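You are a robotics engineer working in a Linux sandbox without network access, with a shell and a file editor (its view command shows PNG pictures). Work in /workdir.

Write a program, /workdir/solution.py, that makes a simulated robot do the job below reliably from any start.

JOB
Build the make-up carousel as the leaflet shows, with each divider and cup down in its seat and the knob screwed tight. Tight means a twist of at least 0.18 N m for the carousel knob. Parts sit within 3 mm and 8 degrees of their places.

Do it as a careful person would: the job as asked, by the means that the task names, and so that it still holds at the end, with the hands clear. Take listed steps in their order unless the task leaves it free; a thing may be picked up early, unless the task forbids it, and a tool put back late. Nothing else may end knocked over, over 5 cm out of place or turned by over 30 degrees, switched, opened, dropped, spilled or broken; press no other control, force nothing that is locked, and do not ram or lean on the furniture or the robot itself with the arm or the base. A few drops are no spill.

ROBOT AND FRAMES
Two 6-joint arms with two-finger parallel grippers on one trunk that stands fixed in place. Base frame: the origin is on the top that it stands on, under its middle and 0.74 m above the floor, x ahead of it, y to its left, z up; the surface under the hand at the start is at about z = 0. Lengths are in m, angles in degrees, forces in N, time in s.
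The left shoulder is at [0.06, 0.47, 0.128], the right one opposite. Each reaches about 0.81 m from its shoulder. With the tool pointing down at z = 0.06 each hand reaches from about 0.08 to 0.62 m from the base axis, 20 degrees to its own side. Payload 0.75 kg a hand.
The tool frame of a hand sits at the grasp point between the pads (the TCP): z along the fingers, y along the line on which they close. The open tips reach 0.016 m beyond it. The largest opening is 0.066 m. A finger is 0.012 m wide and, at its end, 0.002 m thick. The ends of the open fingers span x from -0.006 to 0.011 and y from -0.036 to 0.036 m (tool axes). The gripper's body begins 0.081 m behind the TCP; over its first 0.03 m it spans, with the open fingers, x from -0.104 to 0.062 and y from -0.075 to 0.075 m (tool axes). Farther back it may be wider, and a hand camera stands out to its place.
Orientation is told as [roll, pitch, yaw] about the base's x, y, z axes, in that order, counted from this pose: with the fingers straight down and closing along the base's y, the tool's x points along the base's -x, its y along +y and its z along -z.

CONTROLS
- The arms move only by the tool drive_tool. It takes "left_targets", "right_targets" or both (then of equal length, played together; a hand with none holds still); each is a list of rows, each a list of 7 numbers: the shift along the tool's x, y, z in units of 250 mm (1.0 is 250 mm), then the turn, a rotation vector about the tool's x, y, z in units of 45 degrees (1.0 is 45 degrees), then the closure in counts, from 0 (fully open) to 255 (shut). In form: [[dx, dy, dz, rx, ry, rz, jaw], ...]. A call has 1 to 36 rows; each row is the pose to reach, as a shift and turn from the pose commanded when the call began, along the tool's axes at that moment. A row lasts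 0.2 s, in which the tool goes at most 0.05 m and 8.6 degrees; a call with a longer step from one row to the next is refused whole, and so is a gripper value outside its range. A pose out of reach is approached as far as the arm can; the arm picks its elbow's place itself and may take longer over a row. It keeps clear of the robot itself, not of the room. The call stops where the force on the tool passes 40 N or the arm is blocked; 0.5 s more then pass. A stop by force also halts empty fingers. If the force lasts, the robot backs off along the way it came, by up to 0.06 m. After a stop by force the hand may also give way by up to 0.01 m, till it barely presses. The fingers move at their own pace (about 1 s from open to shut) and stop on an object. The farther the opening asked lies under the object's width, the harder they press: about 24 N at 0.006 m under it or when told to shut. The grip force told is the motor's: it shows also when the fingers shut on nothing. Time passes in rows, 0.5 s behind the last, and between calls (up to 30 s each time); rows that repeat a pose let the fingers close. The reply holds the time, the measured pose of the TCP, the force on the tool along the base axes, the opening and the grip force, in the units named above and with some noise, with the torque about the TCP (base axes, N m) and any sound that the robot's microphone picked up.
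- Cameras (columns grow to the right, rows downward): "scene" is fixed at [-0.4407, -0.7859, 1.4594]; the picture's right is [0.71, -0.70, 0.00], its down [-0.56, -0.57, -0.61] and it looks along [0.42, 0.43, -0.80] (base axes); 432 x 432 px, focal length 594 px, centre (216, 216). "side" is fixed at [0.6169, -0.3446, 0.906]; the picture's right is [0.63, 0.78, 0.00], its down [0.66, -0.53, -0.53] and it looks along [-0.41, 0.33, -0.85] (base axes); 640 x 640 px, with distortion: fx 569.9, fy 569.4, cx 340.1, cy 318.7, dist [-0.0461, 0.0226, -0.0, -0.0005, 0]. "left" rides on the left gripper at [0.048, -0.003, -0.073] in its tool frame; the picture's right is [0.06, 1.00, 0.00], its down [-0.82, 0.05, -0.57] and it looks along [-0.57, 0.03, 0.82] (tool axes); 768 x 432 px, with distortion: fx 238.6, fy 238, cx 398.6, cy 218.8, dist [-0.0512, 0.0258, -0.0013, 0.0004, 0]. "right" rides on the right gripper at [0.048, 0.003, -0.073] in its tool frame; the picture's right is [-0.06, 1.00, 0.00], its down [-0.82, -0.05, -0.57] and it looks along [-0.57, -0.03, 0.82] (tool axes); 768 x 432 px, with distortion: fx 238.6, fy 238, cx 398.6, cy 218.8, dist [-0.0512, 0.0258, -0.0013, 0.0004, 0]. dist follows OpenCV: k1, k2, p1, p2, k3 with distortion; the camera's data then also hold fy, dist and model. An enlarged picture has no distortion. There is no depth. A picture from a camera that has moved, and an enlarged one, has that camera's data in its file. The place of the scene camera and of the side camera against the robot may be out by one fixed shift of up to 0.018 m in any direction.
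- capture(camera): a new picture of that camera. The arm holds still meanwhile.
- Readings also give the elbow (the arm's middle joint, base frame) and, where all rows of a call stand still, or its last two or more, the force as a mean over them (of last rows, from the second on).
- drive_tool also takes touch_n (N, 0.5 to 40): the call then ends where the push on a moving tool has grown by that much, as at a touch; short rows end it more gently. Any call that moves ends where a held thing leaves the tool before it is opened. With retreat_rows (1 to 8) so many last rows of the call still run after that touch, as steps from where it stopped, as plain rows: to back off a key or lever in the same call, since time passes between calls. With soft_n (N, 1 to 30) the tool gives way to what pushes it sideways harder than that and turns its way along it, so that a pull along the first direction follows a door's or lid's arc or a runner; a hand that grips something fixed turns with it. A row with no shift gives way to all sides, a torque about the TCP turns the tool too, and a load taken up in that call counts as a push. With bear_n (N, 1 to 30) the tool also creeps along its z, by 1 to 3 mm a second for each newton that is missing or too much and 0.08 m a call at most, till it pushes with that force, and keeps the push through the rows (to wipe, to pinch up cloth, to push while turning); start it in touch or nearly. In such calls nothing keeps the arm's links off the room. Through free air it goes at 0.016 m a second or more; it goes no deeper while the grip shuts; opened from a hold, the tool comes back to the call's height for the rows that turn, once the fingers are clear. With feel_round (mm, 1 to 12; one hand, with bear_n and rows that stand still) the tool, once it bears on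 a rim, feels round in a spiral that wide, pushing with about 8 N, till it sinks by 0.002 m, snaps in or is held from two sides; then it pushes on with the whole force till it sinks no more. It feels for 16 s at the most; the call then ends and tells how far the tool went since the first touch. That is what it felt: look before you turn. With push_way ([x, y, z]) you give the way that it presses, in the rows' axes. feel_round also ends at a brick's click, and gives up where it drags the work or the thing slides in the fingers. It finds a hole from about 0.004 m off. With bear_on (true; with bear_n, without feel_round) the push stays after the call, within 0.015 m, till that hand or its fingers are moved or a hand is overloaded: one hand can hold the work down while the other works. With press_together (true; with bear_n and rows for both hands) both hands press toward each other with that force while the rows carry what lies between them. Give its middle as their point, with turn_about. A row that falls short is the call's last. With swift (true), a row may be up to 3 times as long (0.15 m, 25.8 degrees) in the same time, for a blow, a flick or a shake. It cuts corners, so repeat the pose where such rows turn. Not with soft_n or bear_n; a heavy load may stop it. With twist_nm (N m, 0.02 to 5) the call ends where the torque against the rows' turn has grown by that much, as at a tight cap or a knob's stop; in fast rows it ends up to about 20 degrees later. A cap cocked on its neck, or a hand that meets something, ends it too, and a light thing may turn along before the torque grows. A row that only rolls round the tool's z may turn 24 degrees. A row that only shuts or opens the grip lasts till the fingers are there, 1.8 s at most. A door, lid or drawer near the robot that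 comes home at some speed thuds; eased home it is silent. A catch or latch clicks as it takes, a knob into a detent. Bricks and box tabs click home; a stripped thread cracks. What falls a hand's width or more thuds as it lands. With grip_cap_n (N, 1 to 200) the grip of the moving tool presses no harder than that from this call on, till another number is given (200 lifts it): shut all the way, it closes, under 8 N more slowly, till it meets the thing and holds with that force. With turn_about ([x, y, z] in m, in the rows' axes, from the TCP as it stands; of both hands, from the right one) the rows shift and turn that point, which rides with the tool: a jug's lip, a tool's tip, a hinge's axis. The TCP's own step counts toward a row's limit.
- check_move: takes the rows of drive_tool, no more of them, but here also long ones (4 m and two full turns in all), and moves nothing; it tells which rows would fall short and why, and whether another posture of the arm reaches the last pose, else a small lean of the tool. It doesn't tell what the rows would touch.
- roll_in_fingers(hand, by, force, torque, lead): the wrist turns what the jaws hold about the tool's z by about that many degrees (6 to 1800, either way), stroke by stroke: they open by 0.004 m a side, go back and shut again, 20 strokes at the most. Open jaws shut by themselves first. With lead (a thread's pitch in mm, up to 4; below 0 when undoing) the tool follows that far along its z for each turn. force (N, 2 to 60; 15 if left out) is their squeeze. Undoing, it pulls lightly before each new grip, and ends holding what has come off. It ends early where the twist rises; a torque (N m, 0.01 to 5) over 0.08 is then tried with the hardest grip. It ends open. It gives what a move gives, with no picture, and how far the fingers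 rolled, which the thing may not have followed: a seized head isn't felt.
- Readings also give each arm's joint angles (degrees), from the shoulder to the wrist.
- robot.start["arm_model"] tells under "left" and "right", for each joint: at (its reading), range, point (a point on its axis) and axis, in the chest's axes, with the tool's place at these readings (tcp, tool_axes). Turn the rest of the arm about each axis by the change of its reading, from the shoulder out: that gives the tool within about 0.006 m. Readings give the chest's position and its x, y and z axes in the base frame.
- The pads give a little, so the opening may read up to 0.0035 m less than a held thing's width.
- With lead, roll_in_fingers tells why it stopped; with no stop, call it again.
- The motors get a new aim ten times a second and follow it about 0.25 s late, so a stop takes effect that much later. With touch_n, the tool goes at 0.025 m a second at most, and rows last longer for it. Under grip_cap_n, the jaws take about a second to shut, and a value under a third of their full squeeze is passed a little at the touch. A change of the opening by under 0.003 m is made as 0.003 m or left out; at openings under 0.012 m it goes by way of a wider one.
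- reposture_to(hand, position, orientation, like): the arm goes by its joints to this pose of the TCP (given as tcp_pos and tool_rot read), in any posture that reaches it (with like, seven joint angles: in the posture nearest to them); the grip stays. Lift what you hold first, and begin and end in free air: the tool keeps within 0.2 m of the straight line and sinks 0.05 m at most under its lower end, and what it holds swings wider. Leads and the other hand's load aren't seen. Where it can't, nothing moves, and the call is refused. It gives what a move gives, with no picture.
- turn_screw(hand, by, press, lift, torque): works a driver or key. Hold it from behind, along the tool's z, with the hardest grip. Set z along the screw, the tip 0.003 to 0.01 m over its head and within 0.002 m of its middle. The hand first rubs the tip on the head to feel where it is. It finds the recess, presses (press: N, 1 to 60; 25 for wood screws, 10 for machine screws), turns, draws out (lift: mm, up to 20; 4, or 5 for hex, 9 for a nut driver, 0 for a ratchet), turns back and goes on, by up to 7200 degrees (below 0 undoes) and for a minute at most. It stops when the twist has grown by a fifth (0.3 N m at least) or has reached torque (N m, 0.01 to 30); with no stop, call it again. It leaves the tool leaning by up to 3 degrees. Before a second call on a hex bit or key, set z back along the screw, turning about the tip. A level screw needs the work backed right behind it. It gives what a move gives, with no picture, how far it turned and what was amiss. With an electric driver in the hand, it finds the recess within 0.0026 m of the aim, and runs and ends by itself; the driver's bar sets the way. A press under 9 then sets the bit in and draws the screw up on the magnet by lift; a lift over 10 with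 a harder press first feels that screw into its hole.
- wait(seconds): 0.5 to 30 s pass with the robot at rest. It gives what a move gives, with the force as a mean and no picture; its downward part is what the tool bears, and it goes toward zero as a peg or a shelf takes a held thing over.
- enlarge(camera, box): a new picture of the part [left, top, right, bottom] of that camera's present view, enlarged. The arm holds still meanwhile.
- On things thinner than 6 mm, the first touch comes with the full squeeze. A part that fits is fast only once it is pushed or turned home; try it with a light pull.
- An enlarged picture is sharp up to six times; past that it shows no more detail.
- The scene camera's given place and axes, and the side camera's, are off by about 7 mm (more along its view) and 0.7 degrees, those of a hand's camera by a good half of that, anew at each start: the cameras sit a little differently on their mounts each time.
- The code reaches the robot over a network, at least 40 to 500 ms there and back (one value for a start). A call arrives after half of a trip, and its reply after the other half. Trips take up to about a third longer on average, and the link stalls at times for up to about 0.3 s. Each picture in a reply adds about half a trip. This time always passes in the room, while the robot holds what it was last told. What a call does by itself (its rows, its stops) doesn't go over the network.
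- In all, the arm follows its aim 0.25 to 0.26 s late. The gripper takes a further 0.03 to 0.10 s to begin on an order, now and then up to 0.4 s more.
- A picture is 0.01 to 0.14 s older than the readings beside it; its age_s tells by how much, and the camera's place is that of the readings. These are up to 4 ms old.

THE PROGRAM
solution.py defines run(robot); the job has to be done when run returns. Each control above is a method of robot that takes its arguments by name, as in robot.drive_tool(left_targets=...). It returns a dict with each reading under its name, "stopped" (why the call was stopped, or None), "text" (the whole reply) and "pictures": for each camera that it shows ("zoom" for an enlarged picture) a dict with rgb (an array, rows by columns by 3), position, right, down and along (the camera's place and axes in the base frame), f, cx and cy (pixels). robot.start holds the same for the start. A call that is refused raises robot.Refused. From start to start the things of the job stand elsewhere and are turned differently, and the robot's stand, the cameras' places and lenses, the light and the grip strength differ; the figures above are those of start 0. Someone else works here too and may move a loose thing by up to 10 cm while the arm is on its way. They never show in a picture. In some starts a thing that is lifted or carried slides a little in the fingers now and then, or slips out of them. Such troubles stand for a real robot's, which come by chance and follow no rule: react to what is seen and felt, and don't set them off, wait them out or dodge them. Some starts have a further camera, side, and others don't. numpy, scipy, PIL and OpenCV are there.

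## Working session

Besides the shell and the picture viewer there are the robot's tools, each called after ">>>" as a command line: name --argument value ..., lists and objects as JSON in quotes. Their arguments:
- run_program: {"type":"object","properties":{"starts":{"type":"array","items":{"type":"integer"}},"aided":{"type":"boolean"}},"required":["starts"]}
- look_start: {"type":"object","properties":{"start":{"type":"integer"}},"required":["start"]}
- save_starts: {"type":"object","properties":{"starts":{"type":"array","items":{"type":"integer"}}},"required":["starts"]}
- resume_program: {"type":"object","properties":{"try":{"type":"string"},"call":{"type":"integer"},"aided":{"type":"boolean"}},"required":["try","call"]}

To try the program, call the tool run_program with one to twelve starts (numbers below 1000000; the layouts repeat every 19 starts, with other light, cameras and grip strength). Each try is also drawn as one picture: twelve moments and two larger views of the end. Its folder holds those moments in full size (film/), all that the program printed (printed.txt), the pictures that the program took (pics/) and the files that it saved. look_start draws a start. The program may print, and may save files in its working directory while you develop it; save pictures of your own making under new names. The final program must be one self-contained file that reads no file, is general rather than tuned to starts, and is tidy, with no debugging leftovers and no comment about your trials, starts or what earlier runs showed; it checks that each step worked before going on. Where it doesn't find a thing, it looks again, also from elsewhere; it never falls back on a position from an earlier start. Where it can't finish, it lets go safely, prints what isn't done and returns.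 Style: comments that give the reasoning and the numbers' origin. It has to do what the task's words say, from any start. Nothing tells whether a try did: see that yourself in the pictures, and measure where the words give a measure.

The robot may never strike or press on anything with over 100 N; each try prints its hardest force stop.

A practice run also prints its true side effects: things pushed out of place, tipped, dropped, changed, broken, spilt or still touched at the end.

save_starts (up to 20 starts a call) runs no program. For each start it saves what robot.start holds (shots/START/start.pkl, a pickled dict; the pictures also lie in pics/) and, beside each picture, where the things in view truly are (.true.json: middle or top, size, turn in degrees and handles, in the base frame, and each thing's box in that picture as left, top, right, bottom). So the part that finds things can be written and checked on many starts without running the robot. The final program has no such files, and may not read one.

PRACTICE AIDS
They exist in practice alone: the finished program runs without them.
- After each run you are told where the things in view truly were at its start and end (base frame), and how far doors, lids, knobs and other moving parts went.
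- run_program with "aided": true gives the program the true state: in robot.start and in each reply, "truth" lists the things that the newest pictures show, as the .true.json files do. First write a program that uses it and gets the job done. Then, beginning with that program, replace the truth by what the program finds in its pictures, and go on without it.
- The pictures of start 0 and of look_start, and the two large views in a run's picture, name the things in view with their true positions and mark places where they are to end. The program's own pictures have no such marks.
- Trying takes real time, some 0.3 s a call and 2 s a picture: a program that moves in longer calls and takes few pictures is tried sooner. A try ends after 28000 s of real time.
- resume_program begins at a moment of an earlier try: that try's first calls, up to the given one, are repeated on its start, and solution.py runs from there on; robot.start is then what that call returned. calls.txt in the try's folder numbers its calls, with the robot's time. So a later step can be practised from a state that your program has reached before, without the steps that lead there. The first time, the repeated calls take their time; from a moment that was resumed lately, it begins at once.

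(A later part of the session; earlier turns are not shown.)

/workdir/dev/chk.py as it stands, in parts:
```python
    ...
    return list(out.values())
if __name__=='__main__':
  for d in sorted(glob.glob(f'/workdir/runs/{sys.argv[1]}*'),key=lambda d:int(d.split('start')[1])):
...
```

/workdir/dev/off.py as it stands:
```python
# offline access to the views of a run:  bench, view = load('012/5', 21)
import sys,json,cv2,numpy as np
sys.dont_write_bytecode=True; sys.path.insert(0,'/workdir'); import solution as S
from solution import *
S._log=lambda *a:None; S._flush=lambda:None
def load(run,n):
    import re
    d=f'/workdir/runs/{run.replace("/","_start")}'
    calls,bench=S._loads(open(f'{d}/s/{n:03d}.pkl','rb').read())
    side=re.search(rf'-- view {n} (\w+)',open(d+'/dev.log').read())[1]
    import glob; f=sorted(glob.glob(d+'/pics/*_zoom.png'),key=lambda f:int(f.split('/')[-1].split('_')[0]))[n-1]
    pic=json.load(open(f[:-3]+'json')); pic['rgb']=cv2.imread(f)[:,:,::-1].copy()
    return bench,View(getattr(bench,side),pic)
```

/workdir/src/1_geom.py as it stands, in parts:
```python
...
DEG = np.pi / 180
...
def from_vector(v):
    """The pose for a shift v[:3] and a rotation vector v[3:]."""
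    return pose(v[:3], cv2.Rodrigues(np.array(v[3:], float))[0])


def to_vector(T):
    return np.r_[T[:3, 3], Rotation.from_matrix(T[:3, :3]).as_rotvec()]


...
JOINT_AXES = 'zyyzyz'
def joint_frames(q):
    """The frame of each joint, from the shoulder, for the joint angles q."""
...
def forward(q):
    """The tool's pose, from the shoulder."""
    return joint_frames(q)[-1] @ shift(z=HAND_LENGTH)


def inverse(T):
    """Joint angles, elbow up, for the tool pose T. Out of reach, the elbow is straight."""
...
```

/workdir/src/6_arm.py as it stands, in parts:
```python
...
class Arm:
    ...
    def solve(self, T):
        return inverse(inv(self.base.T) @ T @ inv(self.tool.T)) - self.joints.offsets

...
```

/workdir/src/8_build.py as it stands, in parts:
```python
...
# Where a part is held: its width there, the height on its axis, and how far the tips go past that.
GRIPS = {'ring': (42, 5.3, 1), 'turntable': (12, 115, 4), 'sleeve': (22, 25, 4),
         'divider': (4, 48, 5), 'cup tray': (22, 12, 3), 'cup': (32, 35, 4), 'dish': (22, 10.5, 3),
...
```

```bash
cd /workdir/dev && cat > t21.py <<'E'
from off import *
import ast
def data(run):
    return [ast.literal_eval(l) for l in open(f'/workdir/runs/{run}/arm.txt')]
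def levers(q):
    # torque per joint of unit weights at: elbow, wrist, TCP, and offset along tool x
    F=joint_frames(q); T=forward(q); out=[]
    for p,n in ((F[2][:3,3],2),(F[4][:3,3],4),(T[:3,3],6),(T[:3,3]+50*T[:3,0],6)):
        out.append([np.cross(p-f[:3,3],[0,0,-1])@f[:3,'xyz'.index(a)]/1000 if j<n else 0 for j,(f,a) in enumerate(zip(F,JOINT_AXES))])
    return np.array(out).T
if __name__=='__main__':
  for run in '014_start23','014_start24':
   for side in 'left','right':
    D=[d for d in data(run) if d[1]==side]; print(run,side,len(D))
    for j in range(6):
        X=[];Y=[];big=[]
        for c,s,t,held,q0,qa,q1,F,M in D:
            qa=np.array(qa)
            if held=='turntable' or F[2]>7: continue
            a=qa[:,j]; 
            # direction of the last real motion of the aim
            k=len(a)-1
            while k>0 and abs(a[k]-a[k-1])<1e-3: k-=1
            if k==0: continue
            s_=np.sign(a[k]-a[k-1]); m=k
            while m>0 and np.sign(a[m]-a[m-1])==s_: m-=1
            if m==0:
                if (q1[j]-q0[j])*s_<0.15: continue
            elif abs(a[k]-a[m])<3: continue
            L=levers(np.array(q1)*DEG)[j]
            X.append([1,s_,L[2],s_*abs(L[2]),L[1]]);Y.append(a[-1]-q1[j]);big.append(len(a)>2)
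        X=np.array(X);Y=np.array(Y);big=np.array(big)
        r=[]
        for cols in ([0,1],[0,1,2],[0,1,2,3],[0,1,2,3,4]):
            w=np.linalg.solve(X[:,cols].T@X[:,cols]+1e-4*np.eye(len(cols)),X[:,cols].T@Y); e=Y-X[:,cols]@w; r.append(e.std())
            if len(cols)==2: w2=w
        es=(e*X[:,1])
        print(j,len(Y),'w2',w2,'w',w,'rms',np.array(r),'big/small bias %.2f %.2f  sd %.2f %.2f'%(es[big].mean(),es[~big].mean() if (~big).any() else 0,e[big].std(),e[~big].std() if (~big).any() else 0))
E
python3 t21.py 2>&1 | cut -c1-170
```

```text
014_start23 left 308
0 76 w2 [0.09 0.05] w [0.09 0.05 0.   0.   0.  ] rms [0.21 0.21 0.21 0.21] big/small bias -0.01 0.01  sd 0.26 0.16
1 147 w2 [-0.41  0.59] w [ 0.42 -0.15 -1.61  1.99 -0.63] rms [0.36 0.32 0.23 0.23] big/small bias 0.04 -0.01  sd 0.25 0.20
2 130 w2 [0.06 0.37] w [-0.76  0.23  3.17  0.47 -0.65] rms [0.26 0.24 0.24 0.24] big/small bias -0.09 0.04  sd 0.31 0.20
3 115 w2 [-0.4   0.14] w [-0.39  0.17  0.41 -0.47  0.  ] rms [0.3 0.3 0.3 0.3] big/small bias 0.01 -0.00  sd 0.42 0.23
4 166 w2 [0.01 0.16] w [ 0.14  0.18 -5.21 -1.08  0.  ] rms [0.28 0.26 0.25 0.25] big/small bias -0.07 0.02  sd 0.30 0.24
5 128 w2 [0.29 0.06] w [0.29 0.06 0.   0.   0.  ] rms [0.33 0.33 0.33 0.33] big/small bias 0.04 -0.01  sd 0.37 0.31
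014_start23 right 26
0 26 w2 [ 0.15 -0.04] w [ 0.15 -0.04  0.    0.    0.  ] rms [0.23 0.23 0.23 0.23] big/small bias -0.00 0.00  sd 0.23 0.00
1 26 w2 [0.35 0.33] w [ 0.83 -0.27  0.15  2.2  -2.37] rms [0.31 0.27 0.19 0.18] big/small bias -0.00 0.00  sd 0.18 0.00
2 26 w2 [-0.46  0.38] w [-2.35 -0.21 -1.76  1.66  8.42] rms [0.21 0.18 0.18 0.17] big/small bias -0.00 0.00  sd 0.17 0.00
3 10 w2 [-0.28 -0.1 ] w [-0.12  0.02 10.77  6.09  0.  ] rms [0.25 0.13 0.1  0.1 ] big/small bias 0.00 0.00  sd 0.10 0.00
4 25 w2 [0.11 0.13] w [0.08 0.03 1.61 2.67 0.  ] rms [0.22 0.22 0.21 0.21] big/small bias 0.00 0.00  sd 0.21 0.00
5 16 w2 [0.13 0.13] w [ 0.13  0.13 -0.    0.    0.  ] rms [0.34 0.34 0.34 0.34] big/small bias 0.00 0.00  sd 0.34 0.00
014_start24 left 133
0 41 w2 [-0.03  0.12] w [-0.03  0.12  0.    0.    0.  ] rms [0.19 0.19 0.19 0.19] big/small bias -0.04 0.07  sd 0.22 0.12
1 65 w2 [-0.1   0.49] w [ 0.79  0.1  -0.85  1.27 -2.02] rms [0.27 0.17 0.14 0.14] big/small bias 0.01 -0.01  sd 0.17 0.12
2 56 w2 [-0.07  0.33] w [ 0.23  0.4   1.45 -0.26 -2.79] rms [0.2  0.2  0.2  0.19] big/small bias -0.01 0.01  sd 0.19 0.18
3 44 w2 [-0.16  0.13] w [-0.15  0.18 -1.71 -3.04  0.  ] rms [0.31 0.31 0.31 0.31] big/small bias 0.01 -0.00  sd 0.32 0.23
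4 63 w2 [-0.04  0.18] w [ 0.1   0.27 -3.85 -2.94  0.  ] rms [0.23 0.23 0.22 0.22] big/small bias 0.00 -0.00  sd 0.23 0.21
5 56 w2 [0.07 0.12] w [ 0.07  0.12 -0.    0.    0.  ] rms [0.31 0.31 0.31 0.31] big/small bias 0.02 -0.01  sd 0.36 0.27
014_start24 right 35
0 35 w2 [ 0.18 -0.02] w [ 0.18 -0.02  0.    0.    0.  ] rms [0.37 0.37 0.37 0.37] big/small bias -0.00 0.00  sd 0.37 0.00
1 32 w2 [0.26 0.4 ] w [ 1.41  0.03 -1.92  1.38 -1.39] rms [0.47 0.22 0.17 0.16] big/small bias 0.00 0.00  sd 0.16 0.00
2 33 w2 [-0.32  0.33] w [  6.46   0.85  -3.14  -1.5  -19.18] rms [0.34 0.33 0.33 0.32] big/small bias 0.00 0.00  sd 0.32 0.00
3 18 w2 [-0.22  0.  ] w [ -0.19   0.26 -17.15 -24.65   0.  ] rms [0.45 0.43 0.4  0.4 ] big/small bias 0.00 0.00  sd 0.40 0.00
4 30 w2 [0.07 0.12] w [-0.02 -0.01  3.22  4.11  0.  ] rms [0.25 0.25 0.24 0.24] big/small bias -0.00 0.00  sd 0.24 0.00
5 22 w2 [0.17 0.24] w [0.17 0.24 0.   0.   0.  ] rms [0.39 0.39 0.39 0.39] big/small bias 0.00 0.00  sd 0.39 0.00
```

```bash
cd /workdir/dev && cat > t22.py <<'E'
from t21 import *
D=[d for d in data('014_start23') if d[1]=='left' and 335<=d[0]<=366]
ref=np.array(D[1][6])
for c,s,t,held,q0,qa,q1,F,M in D[1:]:
    a=np.array(qa[-1])-ref; q=np.array(q1)-ref
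    print(c,' | '.join(f'{x:5.2f} {y:5.2f} {x-y:5.2f}' for x,y in zip(a,q)))
E
python3 t22.py; grep -E "^\(33[7-9]|^\(340" ../runs/014_start23/rec.txt | grep -o "left_joint angles[^]]*"; python3 -c "
from t21 import *
for d in data('014_start23'):
    if 337<=d[0]<=340: print(d[0],d[6])"
```

```text
339 -0.12  0.00 -0.12 | -1.46  0.00 -1.46 |  0.68  0.00  0.68 | -0.16  0.00 -0.16 | -0.33  0.00 -0.33 | -0.19  0.00 -0.19
340 -0.14  0.02 -0.16 | -1.57 -0.13 -1.44 |  0.71  0.23  0.48 | -0.09 -0.04 -0.05 | -0.43 -0.17 -0.26 | -0.36 -0.09 -0.27
341 -0.14 -0.00 -0.14 | -1.63 -0.19 -1.44 | -0.48 -0.12 -0.36 | -0.01  0.38 -0.38 | -0.46 -0.18 -0.29 | -0.52 -0.39 -0.13
342 -0.16 -0.10 -0.06 | -1.68 -0.20 -1.47 |  0.66 -0.14  0.80 | -0.55  0.16 -0.71 | -0.50 -0.24 -0.25 | -0.57 -0.66  0.09
343 -0.13 -0.02 -0.11 | -1.72 -0.26 -1.46 |  0.74 -0.01  0.75 | -0.43 -0.07 -0.36 | -0.50 -0.41 -0.09 |  0.41  0.35  0.06
344 -0.15 -0.05 -0.10 | -1.73 -0.42 -1.31 |  0.78  0.48  0.30 | -0.07  0.39 -0.46 |  0.49  0.03  0.46 | -0.52 -0.71  0.19
347 -0.11 -0.09 -0.02 |  0.65  0.77 -0.12 |  3.00  2.07  0.92 |  0.40  0.76 -0.35 | -3.79 -3.27 -0.52 | -1.44 -1.42 -0.02
348  0.07 -0.10  0.17 | -0.83  0.71 -1.54 |  3.13  2.54  0.59 |  0.39  0.97 -0.58 | -3.89 -3.61 -0.28 | -1.47 -1.65  0.18
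349  0.25  0.03  0.22 | -0.88  0.68 -1.55 |  1.95  2.15 -0.20 |  0.00  0.70 -0.70 | -3.42 -3.35 -0.07 | -0.74 -1.38  0.64
350  0.01 -0.00  0.01 | -0.91  0.34 -1.25 |  3.09  2.70  0.39 |  0.11  0.80 -0.69 | -3.87 -3.62 -0.25 | -1.42 -1.71  0.29
351 -0.01 -0.05  0.04 |  0.58  0.28  0.31 |  2.05  2.72 -0.67 |  0.06  0.66 -0.60 | -3.27 -3.63  0.36 | -0.79 -1.30  0.51
352  0.00 -0.03  0.03 |  0.69  0.36  0.34 |  1.95  2.50 -0.55 |  0.40  0.74 -0.34 | -2.93 -3.27  0.34 | -1.35 -1.75  0.40
355 -0.14 -0.05 -0.09 |  0.87  0.59  0.28 |  1.75  2.28 -0.53 |  0.43  0.77 -0.35 | -3.64 -3.70  0.06 | -0.94 -1.33  0.39
356 -0.14 -0.23  0.09 |  0.91  0.54  0.37 |  1.75  2.23 -0.48 |  0.43  0.85 -0.43 | -2.70 -2.79  0.09 | -1.34 -1.76  0.42
357  0.29 -0.07  0.36 |  0.96  1.01 -0.06 |  1.91  1.80  0.11 |  0.04  0.64 -0.60 | -3.52 -3.17 -0.35 | -1.03 -1.72  0.69
358  0.28  0.03  0.26 | -0.72  0.69 -1.41 |  2.82  2.30  0.52 |  0.43  0.64 -0.21 | -3.58 -3.42 -0.16 | -0.98 -1.48  0.50
359 -0.16 -0.38  0.22 | -0.72  0.53 -1.26 |  2.53  2.50  0.04 |  0.47  0.73 -0.26 | -3.00 -3.48  0.48 | -1.28 -1.93  0.65
360  0.28 -0.11  0.39 |  0.84  0.61  0.24 |  1.74  2.21 -0.46 |  0.48  0.94 -0.46 | -2.87 -2.91  0.04 | -1.02 -1.70  0.69
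361  0.25 -0.09  0.34 |  0.88  0.92 -0.04 |  2.88  2.20  0.68 |  0.66  0.99 -0.33 | -3.37 -3.02 -0.36 | -1.26 -1.69  0.43
362  0.25 -0.03  0.29 | -0.63  0.85 -1.48 |  3.02  2.29  0.72 |  0.63  1.07 -0.45 | -3.62 -3.14 -0.49 | -1.39 -1.59  0.20
363  0.08 -0.07  0.15 | -0.46  0.81 -1.27 |  3.15  2.52  0.62 |  0.29  1.11 -0.82 | -3.88 -3.47 -0.41 | -1.45 -1.90  0.45
364  0.07 -0.12  0.19 |  1.14  0.84  0.30 |  3.27  2.85  0.43 |  0.30  0.88 -0.58 | -4.13 -3.84 -0.28 | -1.50 -2.02  0.52
365  0.11 -0.16  0.27 |  1.23  1.13  0.10 |  3.40  2.97  0.43 |  0.71  0.96 -0.25 | -4.38 -4.06 -0.32 | -1.52 -1.74  0.22
366  0.29 -0.18  0.47 |  1.32  1.38 -0.05 |  3.53  2.89  0.64 |  0.73  1.15 -0.43 | -4.63 -4.14 -0.49 | -1.62 -1.98  0.37
left_joint angles': [66.4, 21.2, 0.0, 84.8, -17.5, 67.8, 58.7
left_joint angles': [66.4, 21.0, 0.0, 85.0, -17.5, 67.7, 58.8
339 [-66.438, 32.399, 73.54, 17.553, 67.805, -58.772]
340 [-66.415, 32.273, 73.772, 17.518, 67.64, -58.862]
```

```bash
cd /workdir/dev && cat > t23.py <<'E'
from t21 import *
D=[d for d in data('014_start23') if d[1]=='left']
U=np.repeat([250,45*DEG],3)
lag=np.array([np.array(d[5][-1])-d[6] for d in D])
small=np.array([len(d[5])==2 for d in D])
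for s in 0.02,0.01,0.005,0.002,0.001,1/127,1/255:
    E=[]
    for d in D:
        A,B=forward(np.array(d[5][0])*DEG),forward(np.array(d[5][-1])*DEG)
        v=to_vector(inv(A)@B)/U; E.append((inverse(A@from_vector(np.round(v/s)*s*U))/DEG-d[5][-1]))
    E=np.array(E)[1:]; dl=np.diff(lag,axis=0); m=small[1:]&small[:-1]
    print(f'{s:.4f}',np.array([np.corrcoef(E[m,j],dl[m,j])[0,1] for j in range(6)]),E[m].std(0))
for j in 0,3,5:
    x=lag[:,j]-lag[:,j].mean(); print(j,x.std().round(2),np.array([np.mean(x[k:]*x[:-k])/x.var() for k in (1,2,3,5,8,12,20,40)]))
print('still calls: change of q')
for d in D:
    if np.allclose(d[5][0],d[5][-1],atol=1e-3): print(d[0],np.array(d[6])-d[4])
print(np.array([lag[k:k+12].mean(0)[[0,3,5]] for k in range(0,len(lag),12)]).T)
E
python3 t23.py
```

```text
0.0200 [-0.11 -0.01  0.06 -0.15 -0.06 -0.02] [0.25 0.3  0.43 0.28 0.4  0.41]
0.0100 [-0.08  0.03  0.05  0.04 -0.02 -0.08] [0.13 0.16 0.24 0.14 0.22 0.23]
0.0050 [-0.16  0.06 -0.01 -0.2   0.03 -0.07] [0.06 0.09 0.13 0.08 0.11 0.12]
0.0020 [ 0.08 -0.01  0.    0.14  0.07 -0.01] [0.03 0.04 0.05 0.03 0.05 0.04]
0.0010 [-0.1   0.01 -0.08 -0.09 -0.11  0.05] [0.01 0.02 0.02 0.02 0.02 0.02]
0.0079 [-0.04  0.14 -0.01  0.14 -0.04  0.01] [0.12 0.14 0.19 0.11 0.16 0.19]
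0.0039 [-0.11 -0.14  0.07 -0.18 -0.13 -0.15] [0.05 0.06 0.1  0.06 0.09 0.1 ]
0 0.2 [ 0.64  0.42  0.39  0.45  0.18  0.09 -0.09  0.14]
3 0.32 [ 0.76  0.63  0.59  0.53  0.38  0.29  0.09 -0.13]
5 0.35 [ 0.73  0.58  0.52  0.41  0.26  0.18 -0.04  0.11]
still calls: change of q
70 [-0.13 -0.05  0.03 -0.02 -0.28 -0.22]
88 [-0.01  0.    0.04 -0.   -0.05 -0.  ]
92 [-0.18 -0.13  0.17  0.18  0.   -0.66]
138 [-0.62 -0.08  0.13 -0.04 -0.24 -0.46]
143 [-0.01 -0.02 -0.03  0.03  0.25 -0.04]
169 [ 0.06 -0.02  0.03 -0.05 -0.03  0.05]
215 [ 0.02  0.27  0.39  0.05 -0.47 -0.43]
220 [-0.02  0.02 -0.05 -0.06 -0.04 -0.  ]
246 [-0.06 -0.11  0.14 -0.04 -0.08 -0.03]
302 [ 0.23  0.06  0.25 -0.48 -0.11  0.02]
307 [-0.02 -0.   -0.07  0.04 -0.01 -0.28]
332 [-0.25 -0.04 -0.1   0.05  0.45 -0.25]
378 [ 0.31 -0.01  0.7  -0.38 -0.46  0.15]
383 [ 0.02 -0.05  0.02 -0.06 -0.06  0.05]
405 [-0.06 -0.02  0.05  0.15  0.31 -0.19]
453 [-0.17 -0.11  0.5  -0.07 -0.74 -0.04]
[[-0.15  0.07 -0.05  0.04  0.01  0.05  0.12  0.33  0.22  0.16  0.23 -0.1  -0.07  0.2   0.06 -0.03  0.34  0.18 -0.02  0.18  0.34  0.14  0.02 -0.01 -0.06 -0.03]
 [ 0.12 -0.53 -0.61 -0.4  -0.38  0.    0.15 -0.06 -0.27 -0.27 -0.44 -0.73 -0.51 -0.28 -0.21 -0.09 -0.63 -0.65 -0.46 -0.45 -0.65 -0.65 -0.75 -0.35 -0.3  -0.19]
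 [-0.06  0.37  0.41  0.19  0.08 -0.07  0.01  0.37  0.05 -0.01  0.16  0.24  0.12  0.24  0.09 -0.05  0.73  0.84  0.19  0.48  0.46  0.63  0.62  0.11  0.09  0.18]]
```

```bash
cd /workdir; ls; wc -l src/*.py dev/*.py | tail -50; cat build.sh; cat dev/tail.py
```

```text
build.sh
dev
ov.py
pics
runs
shots
solution.py
src
start0
   106 src/1_geom.py
   280 src/2_shapes.py
   128 src/3_filter.py
   123 src/4_vision.py
   236 src/5_view.py
   254 src/6_arm.py
   143 src/7_job.py
   202 src/8_build.py
    37 dev/base0.py
    20 dev/chk.py
     8 dev/ed.py
   167 dev/fit0.py
    37 dev/geo.py
    18 dev/kin0.py
    13 dev/off.py
     9 dev/sheet.py
    40 dev/shp.py
     8 dev/sv.py
    21 dev/t1.py
    44 dev/t10.py
    20 dev/t11.py
    19 dev/t2.py
    12 dev/t20.py
    38 dev/t21.py
     6 dev/t22.py
    18 dev/t23.py
     7 dev/t3.py
    16 dev/t4.py
    14 dev/t5.py
    26 dev/t6.py
     7 dev/t7.py
    12 dev/t8.py
    42 dev/t9.py
   129 dev/tail.py
    10 dev/x_survey.py
  2270 total
#!/bin/bash
# build.sh [final] : joins src/*.py into solution.py, with the development tail unless "final"
cd /workdir; cat src/[0-9]*.py > solution.py; [ "$1" = final ] || cat dev/tail.py $1 >> solution.py
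python3 -c "import sys; sys.dont_write_bytecode=True; import solution"

# ======================= development only =======================
import pickle as _pk, os as _os, time as _time, sys as _sys
np.set_printoptions(precision=2, suppress=True, linewidth=200)
_S = dict(n=0, view=None, notes=[], t0=_time.process_time())
def _log(*a):
    with open('dev.log', 'a') as f: print(*a, file=f)
def _flush():
    v = _S['view']
    if v is None: return
    im = v.raw[:, :, ::-1].copy()
    for shape, T, col, txt, S in _S['notes']:
        if len(S):
            U = v.project(apply(T, S[:, 0]))
            for u in U: cv2.circle(im, tuple(np.round(np.clip(u, -999, 1999) * 16).astype(int)), 12, col, -1, cv2.LINE_AA, 4)
            cv2.putText(im, txt, tuple(np.clip(U.min(0), 12, 700).astype(int).tolist()), 0, 0.45, col, 1, cv2.LINE_AA)
    cv2.putText(im, f"{_S['n']} {v.arm.side}", (3, 425), 0, 0.6, (255, 255, 255), 2)
    _os.makedirs('v', exist_ok=True); cv2.imwrite(f"v/{_S['n']:03d}.jpg", im, [1, 88]); _S['view'] = None
def _wrap(cls, name):
    def deco(f):
        orig = getattr(cls, name); setattr(cls, name, lambda *a, **k: f(orig, *a, **k))
    return deco
@_wrap(View, '__init__')
def _(o, self, arm, picture):
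    _flush(); o(self, arm, picture); self.raw = picture['rgb']; _S.update(n=_S['n'] + 1, view=self, notes=[]); _S['scene'] = arm.scene
    if 'calls' in _S: _snap(f"{_S['n']:03d}")
    _log(f"-- view {_S['n']} {arm.side} f={self.f:.0f} call {_S.get('calls')} cpu {_time.process_time() - _S['t0']:.0f}")
@_wrap(View, 'match')
def _(o, self, part, expected, cov):
    score, T = o(self, part, expected, cov)
    if score is not None:
        S = self.visible(part.shape, T, part)
        _S['notes'].append((part.shape, T, (0, 255, 0) if score >= GOOD_FIT else (0, 0, 255), f'{part.kind} {score:.2f}', S))
        _log(f'   match {part.kind} {score:.2f} n={len(S)} d', to_vector(inv(expected) @ T) / spread(1, 1, 1, 1), 'sd', np.sqrt(np.diag(cov)) / spread(1, 1, 1, 1))
    return score, T
@_wrap(View, 'search')
def _(o, self, kind):
    r = o(self, kind); shape = SHAPES[kind]; done = []
    for k, (sc, T) in enumerate(r):
        W = self.camera.place() @ T; m = apply(W, shape.middle)
        if sc < (0.5 if k else 0.4) or any(norm(m - d) < 12 for d in done): continue
        done.append(m)
        _S['notes'].append((shape, T, (255, 255, 0) if sc >= GOOD_FIT + .05 else (255, 0, 255), f'{kind}? {sc:.2f}', self.visible(shape, T)))
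        _log(f'   search {kind} {sc:.2f}', m.round(), f'lean {lean(W) / DEG:.0f} cov {self.coverage(shape, T):.2f} col {self.colour_share(shape, T):.2f}')
    return r
@_wrap(Part, 'lose')
def _(o, self):
    _log('   LOSE', self.kind, self.middle().round()); o(self)
@_wrap(Scene, 'update')
def _(o, self, camera, part, *a, **k):
    r = o(self, camera, part, *a, **k)
    if not r: _log('   SURPRISE', part.kind)
    return r
import io as _io, zlib as _zl
def _dumps(obj):
    class P(_pk.Pickler):
        def persistent_id(s, o):
            if isinstance(o, Shape): return ('shape', next(k for k, v in SHAPES.items() if v is o))
            if o is _S.get('robot'): return ('robot', 0)
            if isinstance(o, type) and globals().get(o.__name__) is o and o.__module__ == Shape.__module__: return ('class', o.__name__)
            if isinstance(o, np.ndarray) and o.ndim == 3 and o.dtype == np.uint8: return ('none', 0)
    b = _io.BytesIO(); P(b).dump(obj); return _zl.compress(b.getvalue(), 1)
def _loads(data, robot=None):
    class U(_pk.Unpickler):
        def persistent_load(s, p): return {'shape': lambda: SHAPES[p[1]], 'robot': lambda: robot, 'class': lambda: globals()[p[1]], 'none': lambda: None}[p[0]]()
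    return U(_io.BytesIO(_zl.decompress(data))).load()
def _snap(name):
    _os.makedirs('s', exist_ok=True); open(f's/{name}.pkl', 'wb').write(_dumps((_S['calls'], _S['bench'])))
@_wrap(Bench, '__init__')
def _(o, self, robot):
    _S['bench'] = self; _S['robot'] = robot; o(self, robot)
class _Rec:
    def __init__(s, robot): s.r = robot; s.start = robot.start; s.Refused = robot.Refused; s.f = open('rec.txt', 'w'); _S['calls'] = 0
    def __getattr__(s, name):
        def call(**k):
            r = getattr(s.r, name)(**k); _S['calls'] += 1; _S['last'] = r
            if name != 'enlarge': print(repr((_S['calls'], name, {x: v for x, v in k.items() if 'targets' not in x}, {x: v for x, v in r.items() if x not in ('pictures', 'text', 'truth') and 'chest' not in x and 'elbow' not in x})), file=s.f, flush=True)
            if r.get('stopped'): _log('   STOPPED', _S['calls'], r['stopped'])
            odd = [x for x in r if x not in s.start and x not in ('stopped', 'text', 'pictures', 'truth') and 'mean' not in x and 'joints allow' not in x and 'cy of its own' not in x]
            if odd: _log('   NOTE', _S['calls'], {x: r[x] for x in odd})
            return r
        return call
def _state():
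    sc = _S.get('scene')
    if not sc: return
    for a in sc.arms: _log(a.side, 'off', a.joints.offsets / DEG, 'mount', to_vector(inv(a.mount) @ a.camera.T) / spread(1, 1, 1, 1), 'sd', np.sqrt(np.diag(sc.covariance)[a.camera.slots])[:3], 'base', to_vector(inv(a.shoulder) @ a.base.T) / spread(1, 1, 1, 1), 'lead', (a.lead / DEG).ravel())
    for p in sc.parts: _log('PART', p.kind, *(() if p.T is None else (p.middle(), f'lean {lean(p.place()) / DEG:.1f} yaw {bearing(p.place()[:, 0]) / DEG:.0f}')))
_run = run
def run(robot):
    import traceback
    open('dev.log', 'w').close()
    try: _run(_Rec(robot))
    except Exception: _log(traceback.format_exc())
    finally: _flush(); _state(); _log(f"cpu {_time.process_time() - _S['t0']:.0f}")
def _rel():
    c = _S.get('ins')
    if not c: return ''
    part, seat, like = c
    return f"miss {to_vector(inv(seat.place() @ like) @ part.place()) / spread(1, 1, 1, 1)}"
@_wrap(Arm, 'follow')
def _(o, self, path, *a, **k):
    try: o(self, path, *a, **k)
    finally:
        e = self.tool.place()[:3, 3] - self.pose_at(path[-1])[:3, 3]
        _log(f"   move {_S['calls']} {self.side} n={len(path)} at {self.tool.place()[:3, 3].round(1)} err {e} F {self.reply[self.side + '_force']} gap {self.gap:.1f}", _rel() if self.held else '')
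@_wrap(Arm, 'open_to')
def _(o, self, gap):
    o(self, gap); _log(f"   jaw {_S['calls']} {self.side} {gap:.1f} -> {self.gap:.1f} grip {self.reply[self.side + '_gripper_force']}")
@_wrap(Fitter, 'insert')
def _(o, self, arm, part, seat, like):
    _S['ins'] = part, seat, like; _log('== insert', part.kind, 'in hand', to_vector(part.T @ _S['hold']) / spread(1, 1, 1, 1)); return o(self, arm, part, seat, like)
@_wrap(Fitter, 'check')
def _(o, self, *a):
    r = o(self, *a); _log('   CHECK', r, _rel()); return r
@_wrap(Fitter, 'fetch')
def _(o, self, arm, part, hold, *a):
    _S['ins'] = None; _S['hold'] = hold; T = part.place() @ hold
    _log('== fetch', part.kind, arm.side, part.middle().round(), f'tilt {180 - lean(hold) / DEG:.0f} q', (arm.solve(T) / DEG).round()); return o(self, arm, part, hold, *a)
@_wrap(Fitter, 'mount')
def _(o, self, kind, *a):
    _snap(f"m{_S['calls']}"); _log('== mount', kind, 'call', _S['calls']); return o(self, kind, *a)
@_wrap(Trouble, '__init__')
def _(o, self, *a): _log('!! TROUBLE', *a); o(self, *a)
@_wrap(Arm, 'drive')
def _(o, self, aims, **k):
    q0 = self.q; qa = [inverse(inv(self.shoulder) @ T) for T in [self.command] + aims]; r = o(self, aims, **k)
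    with open('arm.txt', 'a') as f:
        print(repr((_S['calls'], self.side, self.reply['time'], self.held and self.held.kind, (q0 / DEG).round(3).tolist(), (np.array(qa) / DEG).round(3).tolist(), (self.q / DEG).round(3).tolist(), self.reply[self.side + '_force'], self.reply[self.side + '_moment'])), file=f)
    return r
```

```bash
cd /workdir; cat src/0*.py src/1_geom.py src/2_shapes.py
```

```text
import functools
import itertools

import cv2
import numpy as np
from numpy.linalg import inv, norm
from scipy.spatial import ConvexHull
from scipy.spatial.transform import Rotation

# ---------------------------------------------------------------------------
# Poses (4 x 4 matrices, lengths in mm) and the arm's kinematics
# ---------------------------------------------------------------------------

DEG = np.pi / 180
IDENTITY = np.eye(4)


def pose(position=(0, 0, 0), rotation=np.eye(3)):
    T = IDENTITY.copy()
    T[:3, :3], T[:3, 3] = rotation, position
    return T


def shift(x=0.0, y=0.0, z=0.0):
    return pose((x, y, z))


def turn(axis, angle):
    """A turn by `angle` radians about the axis 'x', 'y' or 'z'."""
    i, j = {'x': (1, 2), 'y': (2, 0), 'z': (0, 1)}[axis]
    T = IDENTITY.copy()
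    T[i, i] = T[j, j] = np.cos(angle)
    T[j, i], T[i, j] = np.sin(angle), -np.sin(angle)
    return T


def from_vector(v):
    """The pose for a shift v[:3] and a rotation vector v[3:]."""
    return pose(v[:3], cv2.Rodrigues(np.array(v[3:], float))[0])


def to_vector(T):
    return np.r_[T[:3, 3], Rotation.from_matrix(T[:3, :3]).as_rotvec()]


def apply(T, points):
    return np.asarray(points) @ T[:3, :3].T + T[:3, 3]


def adjoint(T):
    """Carries a small motion (shift, turn) from T's own axes to the outer frame."""
    x, y, z = T[:3, 3]
    A = np.zeros((6, 6))
    A[:3, :3] = A[3:, 3:] = T[:3, :3]
    A[:3, 3:] = np.array([[0, -z, y], [z, 0, -x], [-y, x, 0]]) @ T[:3, :3]
    return A


def lean(T):
    """The angle between T's z axis and the z axis of the outer frame."""
    return np.arccos(np.clip(T[2, 2], -1, 1))


def bearing(vector):
    return np.arctan2(vector[1], vector[0])


def spread(xy, z, tilt, yaw):
    """Standard deviations of a pose in its own axes, from mm and degrees."""
    return np.array([xy, xy, z, tilt * DEG, tilt * DEG, yaw * DEG])


FINGERS_DOWN = np.diag([-1.0, 1, -1, 1])
# From arm_model: the shoulders, and the lengths of upper arm, forearm and wrist to TCP.
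SHOULDER = {'left': np.array([60.0, 470, 128]), 'right': np.array([60.0, -470, 128])}
UPPER_ARM, FOREARM, HAND_LENGTH = 305.94, 300.0, 199.7
JOINT_AXES = 'zyyzyz'


def joint_frames(q):
    """The frame of each joint, from the shoulder, for the joint angles q."""
    T, frames = IDENTITY, []
    for axis, angle, length in zip(JOINT_AXES, q, (0, 0, UPPER_ARM, FOREARM, 0, 0)):
        link = turn(axis, angle)
        link[2, 3] = length
        T = T @ link
        frames.append(T)
    return frames


def forward(q):
    """The tool's pose, from the shoulder."""
    return joint_frames(q)[-1] @ shift(z=HAND_LENGTH)


def inverse(T):
    """Joint angles, elbow up, for the tool pose T. Out of reach, the elbow is straight."""
    wrist = T[:3, 3] - T[:3, 2] * HAND_LENGTH
    cosine = (wrist @ wrist - UPPER_ARM**2 - FOREARM**2) / (2 * UPPER_ARM * FOREARM)
    waist, elbow = bearing(wrist), np.arccos(np.clip(cosine, -1, 1))
    shoulder = (np.arctan2(norm(wrist[:2]), wrist[2])
                - np.arctan2(FOREARM * np.sin(elbow), UPPER_ARM + FOREARM * np.cos(elbow)))
    M = (turn('z', waist) @ turn('y', shoulder + elbow)).T[:3, :3] @ T[:3, :3]
    return np.array([waist, shoulder, elbow, np.arctan2(M[1, 2], M[0, 2]),
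                     np.arccos(np.clip(M[2, 2], -1, 1)), np.arctan2(M[2, 1], -M[2, 0])])


# ---------------------------------------------------------------------------
# Shapes of the parts and of the hand
# ---------------------------------------------------------------------------

class Shape:
    """A part as sampled edges, to match with pictures, and solids, which hide what is behind.

    Its origin is the middle of its underside and z is its axis. Where an edge borders a narrow
    top face, `dark` points to the darker side: that tells apart two edges 2 mm from each other.
    """

    def __init__(self, colour, radius, height, symmetry):
        self.colour, self.radius, self.height = colour, radius, height
        self.symmetry = symmetry  # equal positions in one turn about z; 0 for a round part
        self.middle = np.array([0, 0, height / 2])
        self.reach = np.hypot(radius, height / 2)
        self.edges = np.zeros((0, 3, 3))  # per sample: point, tangent, dark
        self.barrels, self.solids = [], []

    def add(self, points, tangents, dark):
        samples = np.stack(np.broadcast_arrays(points, tangents, dark), 1)
        self.edges = np.concatenate([self.edges, samples])

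    def circle(self, radius, z, dark=0, at=(0, 0)):
        count = int(14 * np.sqrt(radius))
        angle = np.linspace(0, 2 * np.pi, count, endpoint=False)
        out = np.c_[np.cos(angle), np.sin(angle), np.zeros(count)]
        self.add(out * radius + [*at, z], np.cross([0, 0, 1], out), out * dark)

    def line(self, a, b, dark=(0, 0, 0), copies=1):
        """A straight edge, with copies evenly spaced round z."""
        a, b = np.array(a, float), np.array(b, float)
        points = np.linspace(a, b, int(2.4 * np.sqrt(norm(b - a))))
        for k in range(copies):
            R = turn('z', 2 * np.pi * k / copies)[:3, :3]
            self.add(points @ R.T, R @ (b - a) / norm(b - a), R @ dark)

    def square(self, half, z, dark=0):
        """The straight stretches of a square with rounded corners."""
        self.line((half, -0.75 * half, z), (half, 0.75 * half, z), (dark, 0, 0), copies=4)

    def tube(self, radius, low, high, bore=0, at=(0, 0), outline=False):
        self.solids.append((through_disc, np.array(at), radius, bore, low, high))
        if outline:
            self.barrels.append((radius, low + 1.5, high - 1.5))

    def block(self, half, low, high, bore=0, at=(0, 0)):
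        self.solids.append((through_rectangle, np.array(at), np.array(half), bore, low, high))

    def samples(self, eye):
        """The edge samples that the part itself leaves visible from `eye`."""
        found = [self.edges]
        for radius, low, high in self.barrels:
            graze = np.arccos(radius / max(radius, norm(eye[:2])))
            for angle in bearing(eye) + np.array([graze, -graze]):
                side = np.zeros((int(2.4 * np.sqrt(high - low)), 3, 3))
                side[:, 0, :2] = radius * np.cos(angle), radius * np.sin(angle)
                side[:, 0, 2], side[:, 1, 2] = np.linspace(low, high, len(side)), 1
                found.append(side)
        found = np.concatenate(found)
        return found[~self.hides(found[:, 0], eye)]

    def cloud(self):
        """Points about 5 mm apart on the edges and walls, to keep the hand away from."""
        points = [self.edges[:, 0]]
        for through, at, outer, _, low, high in self.solids:
            angle = np.linspace(0, 2 * np.pi, 8 + int(np.max(outer)), endpoint=False)
            out = np.c_[np.cos(angle), np.sin(angle)] + 1e-6
            wall = at + out * through(0 * out, out, outer)[1][:, None]
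            points += [np.c_[wall, np.full(len(wall), z)] for z in np.arange(high, low, -8)]
        points = np.concatenate(points)
        return points[np.unique(np.round(points / 4), axis=0, return_index=True)[1]]

    def hull(self):
        """A simple convex body round the part: its outermost points in 50 directions."""
        directions = [(np.cos(a), np.sin(a), z) for a in np.arange(12) * 30 * DEG
                      for z in (-2, -0.5, 0.5, 2)] + [(0, 0, 1), (0, 0, -1)]
        return Convex(self.cloud[np.unique((self.cloud @ np.transpose(directions)).argmax(0))])

    def hides(self, points, eye, grow=-0.25):
        """Which points lie behind a solid. Solids shrink a little so as not to hide their edges."""
        rays = eye - points
        rays[abs(rays) < 1e-6] = 1e-6
        hidden = np.zeros(len(points), bool)
        for through, at, outer, bore, low, high in self.solids:
            flat = points[:, :2] - at, rays[:, :2]
            enter, leave = through(*flat, outer + grow)
            ends = (np.array([[low - grow], [high + grow]]) - points[:, 2]) / rays[:, 2]
            enter = np.maximum(np.maximum(enter, ends.min(0)), 0)
            leave = np.minimum(np.minimum(leave, ends.max(0)), 1)
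            hit = enter < leave
            if bore:
                bore_enter, bore_leave = through(*flat, bore - grow)
                hit &= (bore_enter > enter) | (bore_leave < leave)
            hidden |= hit
        return hidden


def through_disc(start, ray, radius):
    """Where along each ray it enters and leaves a disc round the origin."""
    a, b = (ray * ray).sum(1), (start * ray).sum(1)
    root = np.sqrt(np.maximum(b * b - a * ((start * start).sum(1) - radius**2), 0))
    return (-b - root) / a, (-b + root) / a


def through_rectangle(start, ray, half):
    a, b = (-half - start) / ray, (half - start) / ray
    return np.minimum(a, b).max(1), np.maximum(a, b).min(1)


# The parts' measures are taken from enlarged pictures. Chamfered rims show 0.6 mm under the top.

def foot_shape():
    shape = Shape('white', 68, 51, 0)
    shape.circle(68, 0)
    shape.circle(66.2, 12, dark=1)
    shape.tube(66.2, 0, 12)
    shape.tube(6, 12, 50.5, outline=True)  # the pin
    shape.circle(4, 51)
    return shape


def ring_shape():
    shape = Shape('dark', 21, 9, 0)
    for radius, z in (21, 0), (21, 9), (7.5, 9), (6.5, 8):
        shape.circle(radius, z)
    shape.tube(21, 0, 9, bore=7.5)
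    shape.tube(21, 0, 8, bore=6.5)
    return shape


def tray_shape(radius, rim, height):
    """The floor and the rim, 2 mm wide, of the turntable, the cup tray and the dish."""
    shape = Shape('pink', radius, height, 4)
    shape.circle(radius, rim, dark=1)
    shape.circle(radius - 2.05, rim, dark=-1)
    shape.circle(radius, 0.3)
    shape.circle(radius - 2.05, FLOOR)
    shape.tube(radius, 0, rim, bore=radius - 2.05)
    shape.tube(radius, 0, FLOOR)
    return shape


def turntable_shape():
    shape = tray_shape(85, 15.4, 146)
    shape.circle(15.9, 29.4, dark=1)
    shape.tube(15.9, 13, 29.4, outline=True)
    for side in 1, -1:  # the rails of the four slots
        shape.line((19, side * 2.47, 13.6), (79, side * 2.47, 13.6), (0, -side, 0), copies=4)
        shape.line((19, side * 5.26, 13.6), (79, side * 5.26, 13.6), (0, side, 0), copies=4)
        shape.block((83, 1.4), 0, 13.6, at=(0, side * 3.87))
        shape.block((1.4, 83), 0, 13.6, at=(side * 3.87, 0))
    for low in 33, 81:  # the post
        shape.line((5.8, 5.8, low), (5.8, 5.8, low + 46), copies=4)
    shape.square(4.5, 133, dark=1)
    shape.block((5.8, 5.8), 0, 131.5)
    shape.tube(2.95, 133, 146, outline=True)  # the stud
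    shape.circle(2, 146)
    return shape


def with_hub(shape):
    """Adds the square hub of the cup tray and the dish."""
    shape.square(11.05, shape.height, dark=1)
    shape.square(6.25, shape.height, dark=-1)
    shape.line((10.5, 10.5, 5), (10.5, 10.5, shape.height - 1), copies=4)
    shape.block((10.5, 10.5), 0, shape.height, bore=6.25)
    return shape


def cup_tray_shape():
    shape = with_hub(tray_shape(74, 11.4, 20))
    for seat in itertools.product((SEAT, -SEAT), repeat=2):
        shape.circle(19.05, 12.6, dark=1, at=seat)
        shape.circle(16.6, 12.6, dark=-1, at=seat)
        shape.tube(19.05, 0, 12.6, bore=16.6, at=seat)
    return shape


def sleeve_shape():
    shape = Shape('cream', 15, 34, 4)
    for half, z in (11, 34), (7.3, 34), (6.3, 33), (11, 0), (7.3, 0), (6.3, 1):
        shape.square(half, z)
    shape.line((10.5, 10.5, 2), (10.5, 10.5, 32), copies=4)
    shape.block((10.5, 10.5), 0, 34, bore=7.3)
    shape.block((10.5, 10.5), 1, 33, bore=6.3)
    return shape


def divider_shape():
    shape = Shape('cream', 31.5, 58, 2)
    for side in 1, -1:
        shape.line((side * 31.4, 1.9, 6), (side * 31.4, 1.9, 52), copies=2)
    for z in 0.2, 57.8:
        shape.line((-25, 1.9, z), (25, 1.9, z), copies=2)
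    shape.block((31.4, 1.9), 0.2, 57.8)
    return shape


def cup_shape():
    shape = Shape('green', 16, 46, 0)
    shape.circle(16, 46, dark=1)
    shape.circle(14.4, 46, dark=-1)
    shape.circle(16, 1)
    shape.circle(14.4, FLOOR)
    shape.tube(16, 1, 46, bore=14.4, outline=True)
    shape.tube(15, 1, FLOOR)
    return shape


def knob_shape():
    shape = Shape('gold', 15, 31, 0)
    for radius, z in (10.4, 0), (10.4, 14.5), (15, 17.1), (15, 28.2):
        shape.circle(radius, z)
    shape.tube(10.4, 0, 16, outline=True)
    shape.tube(15, 17.1, 28.2, outline=True)
    shape.tube(10, 28, 30)  # the dome
    return shape


FLOOR = 3.0             # thickness of the trays' floors
SEAT = 50 / np.sqrt(2)  # the cups' seats lie 50 mm out, on the hub's diagonals
SHAPES = {'foot': foot_shape(), 'ring': ring_shape(), 'turntable': turntable_shape(),
          'sleeve': sleeve_shape(), 'divider': divider_shape(), 'cup tray': cup_tray_shape(),
          'cup': cup_shape(), 'dish': with_hub(tray_shape(28, 9.4, 16)), 'knob': knob_shape()}


class Convex:
    """The convex hull of some corners, as the planes of its faces."""

    def __init__(self, corners):
        self.corners = np.array(corners, float)
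        self.planes = np.unique(ConvexHull(self.corners).equations.round(4), axis=0)

    def heights(self, points):
        return points @ self.planes[:, :3].T + self.planes[:, 3]

    def distance(self, points):
        """Never more than the true distance; below zero inside."""
        return self.heights(points).max(1)

    def hides(self, points, eye, grow):
        start, end = self.heights(points) - grow, self.heights(eye) - grow
        with np.errstate(divide='ignore', invalid='ignore'):
            crossing = start / (start - end)
        enter = np.where(start > 0, np.where(end > 0, 2, crossing), 0).max(1)
        return enter < np.where((start <= 0) & (end > 0), crossing, 1).min(1)


def box(x, y, z):
    return Convex(list(itertools.product(x, y, z)))


# The hand in its tool frame, within the envelope of the robot's description, as pictures show it.
TIP = 16.0
OPEN = 66.0
HAND_BODY = [box((-24, 24), (-77, 77), (-120, -79)),     # rail
             box((-44, 27), (-26, 26), (-140, -80)),     # housing
             box((-116, -44), (-25, 25), (-136, -82)),   # box on the far side
             box((-32, 32), (-32, 32), (-230, -140))]    # wrist
HAND_CAMERA = box((20, 63), (-12, 12), (-98, -71))
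# A finger is a wedge. Each section is z, the ends in x, and its inner and outer face from the pad.
FINGER_SECTIONS = [(TIP, -6.5, 6.5, 0, 3), (-40, -24, 20, 5, 25), (-54, -28, 28, 6, 26),
                   (-80, -24, 24, 6, 26)]
FINGERS = {sign: [Convex([(x, sign * y, z) for z, x0, x1, y0, y1 in pair
                          for x in (x0, x1) for y in (y0, y1)])
                  for pair in zip(FINGER_SECTIONS, FINGER_SECTIONS[1:])] for sign in (1, -1)}


def finger_bodies(gap):
    """The convex pieces of both fingers, each with its offset in the tool frame."""
    return [(piece, np.array([0, sign * gap / 2, 0])) for sign in (1, -1) for piece in FINGERS[sign]]


def hand_bodies(gap):
    return finger_bodies(gap) + [(body, np.zeros(3)) for body in HAND_BODY + [HAND_CAMERA]]
cat: 'src/0*.py': No such file or directory
```

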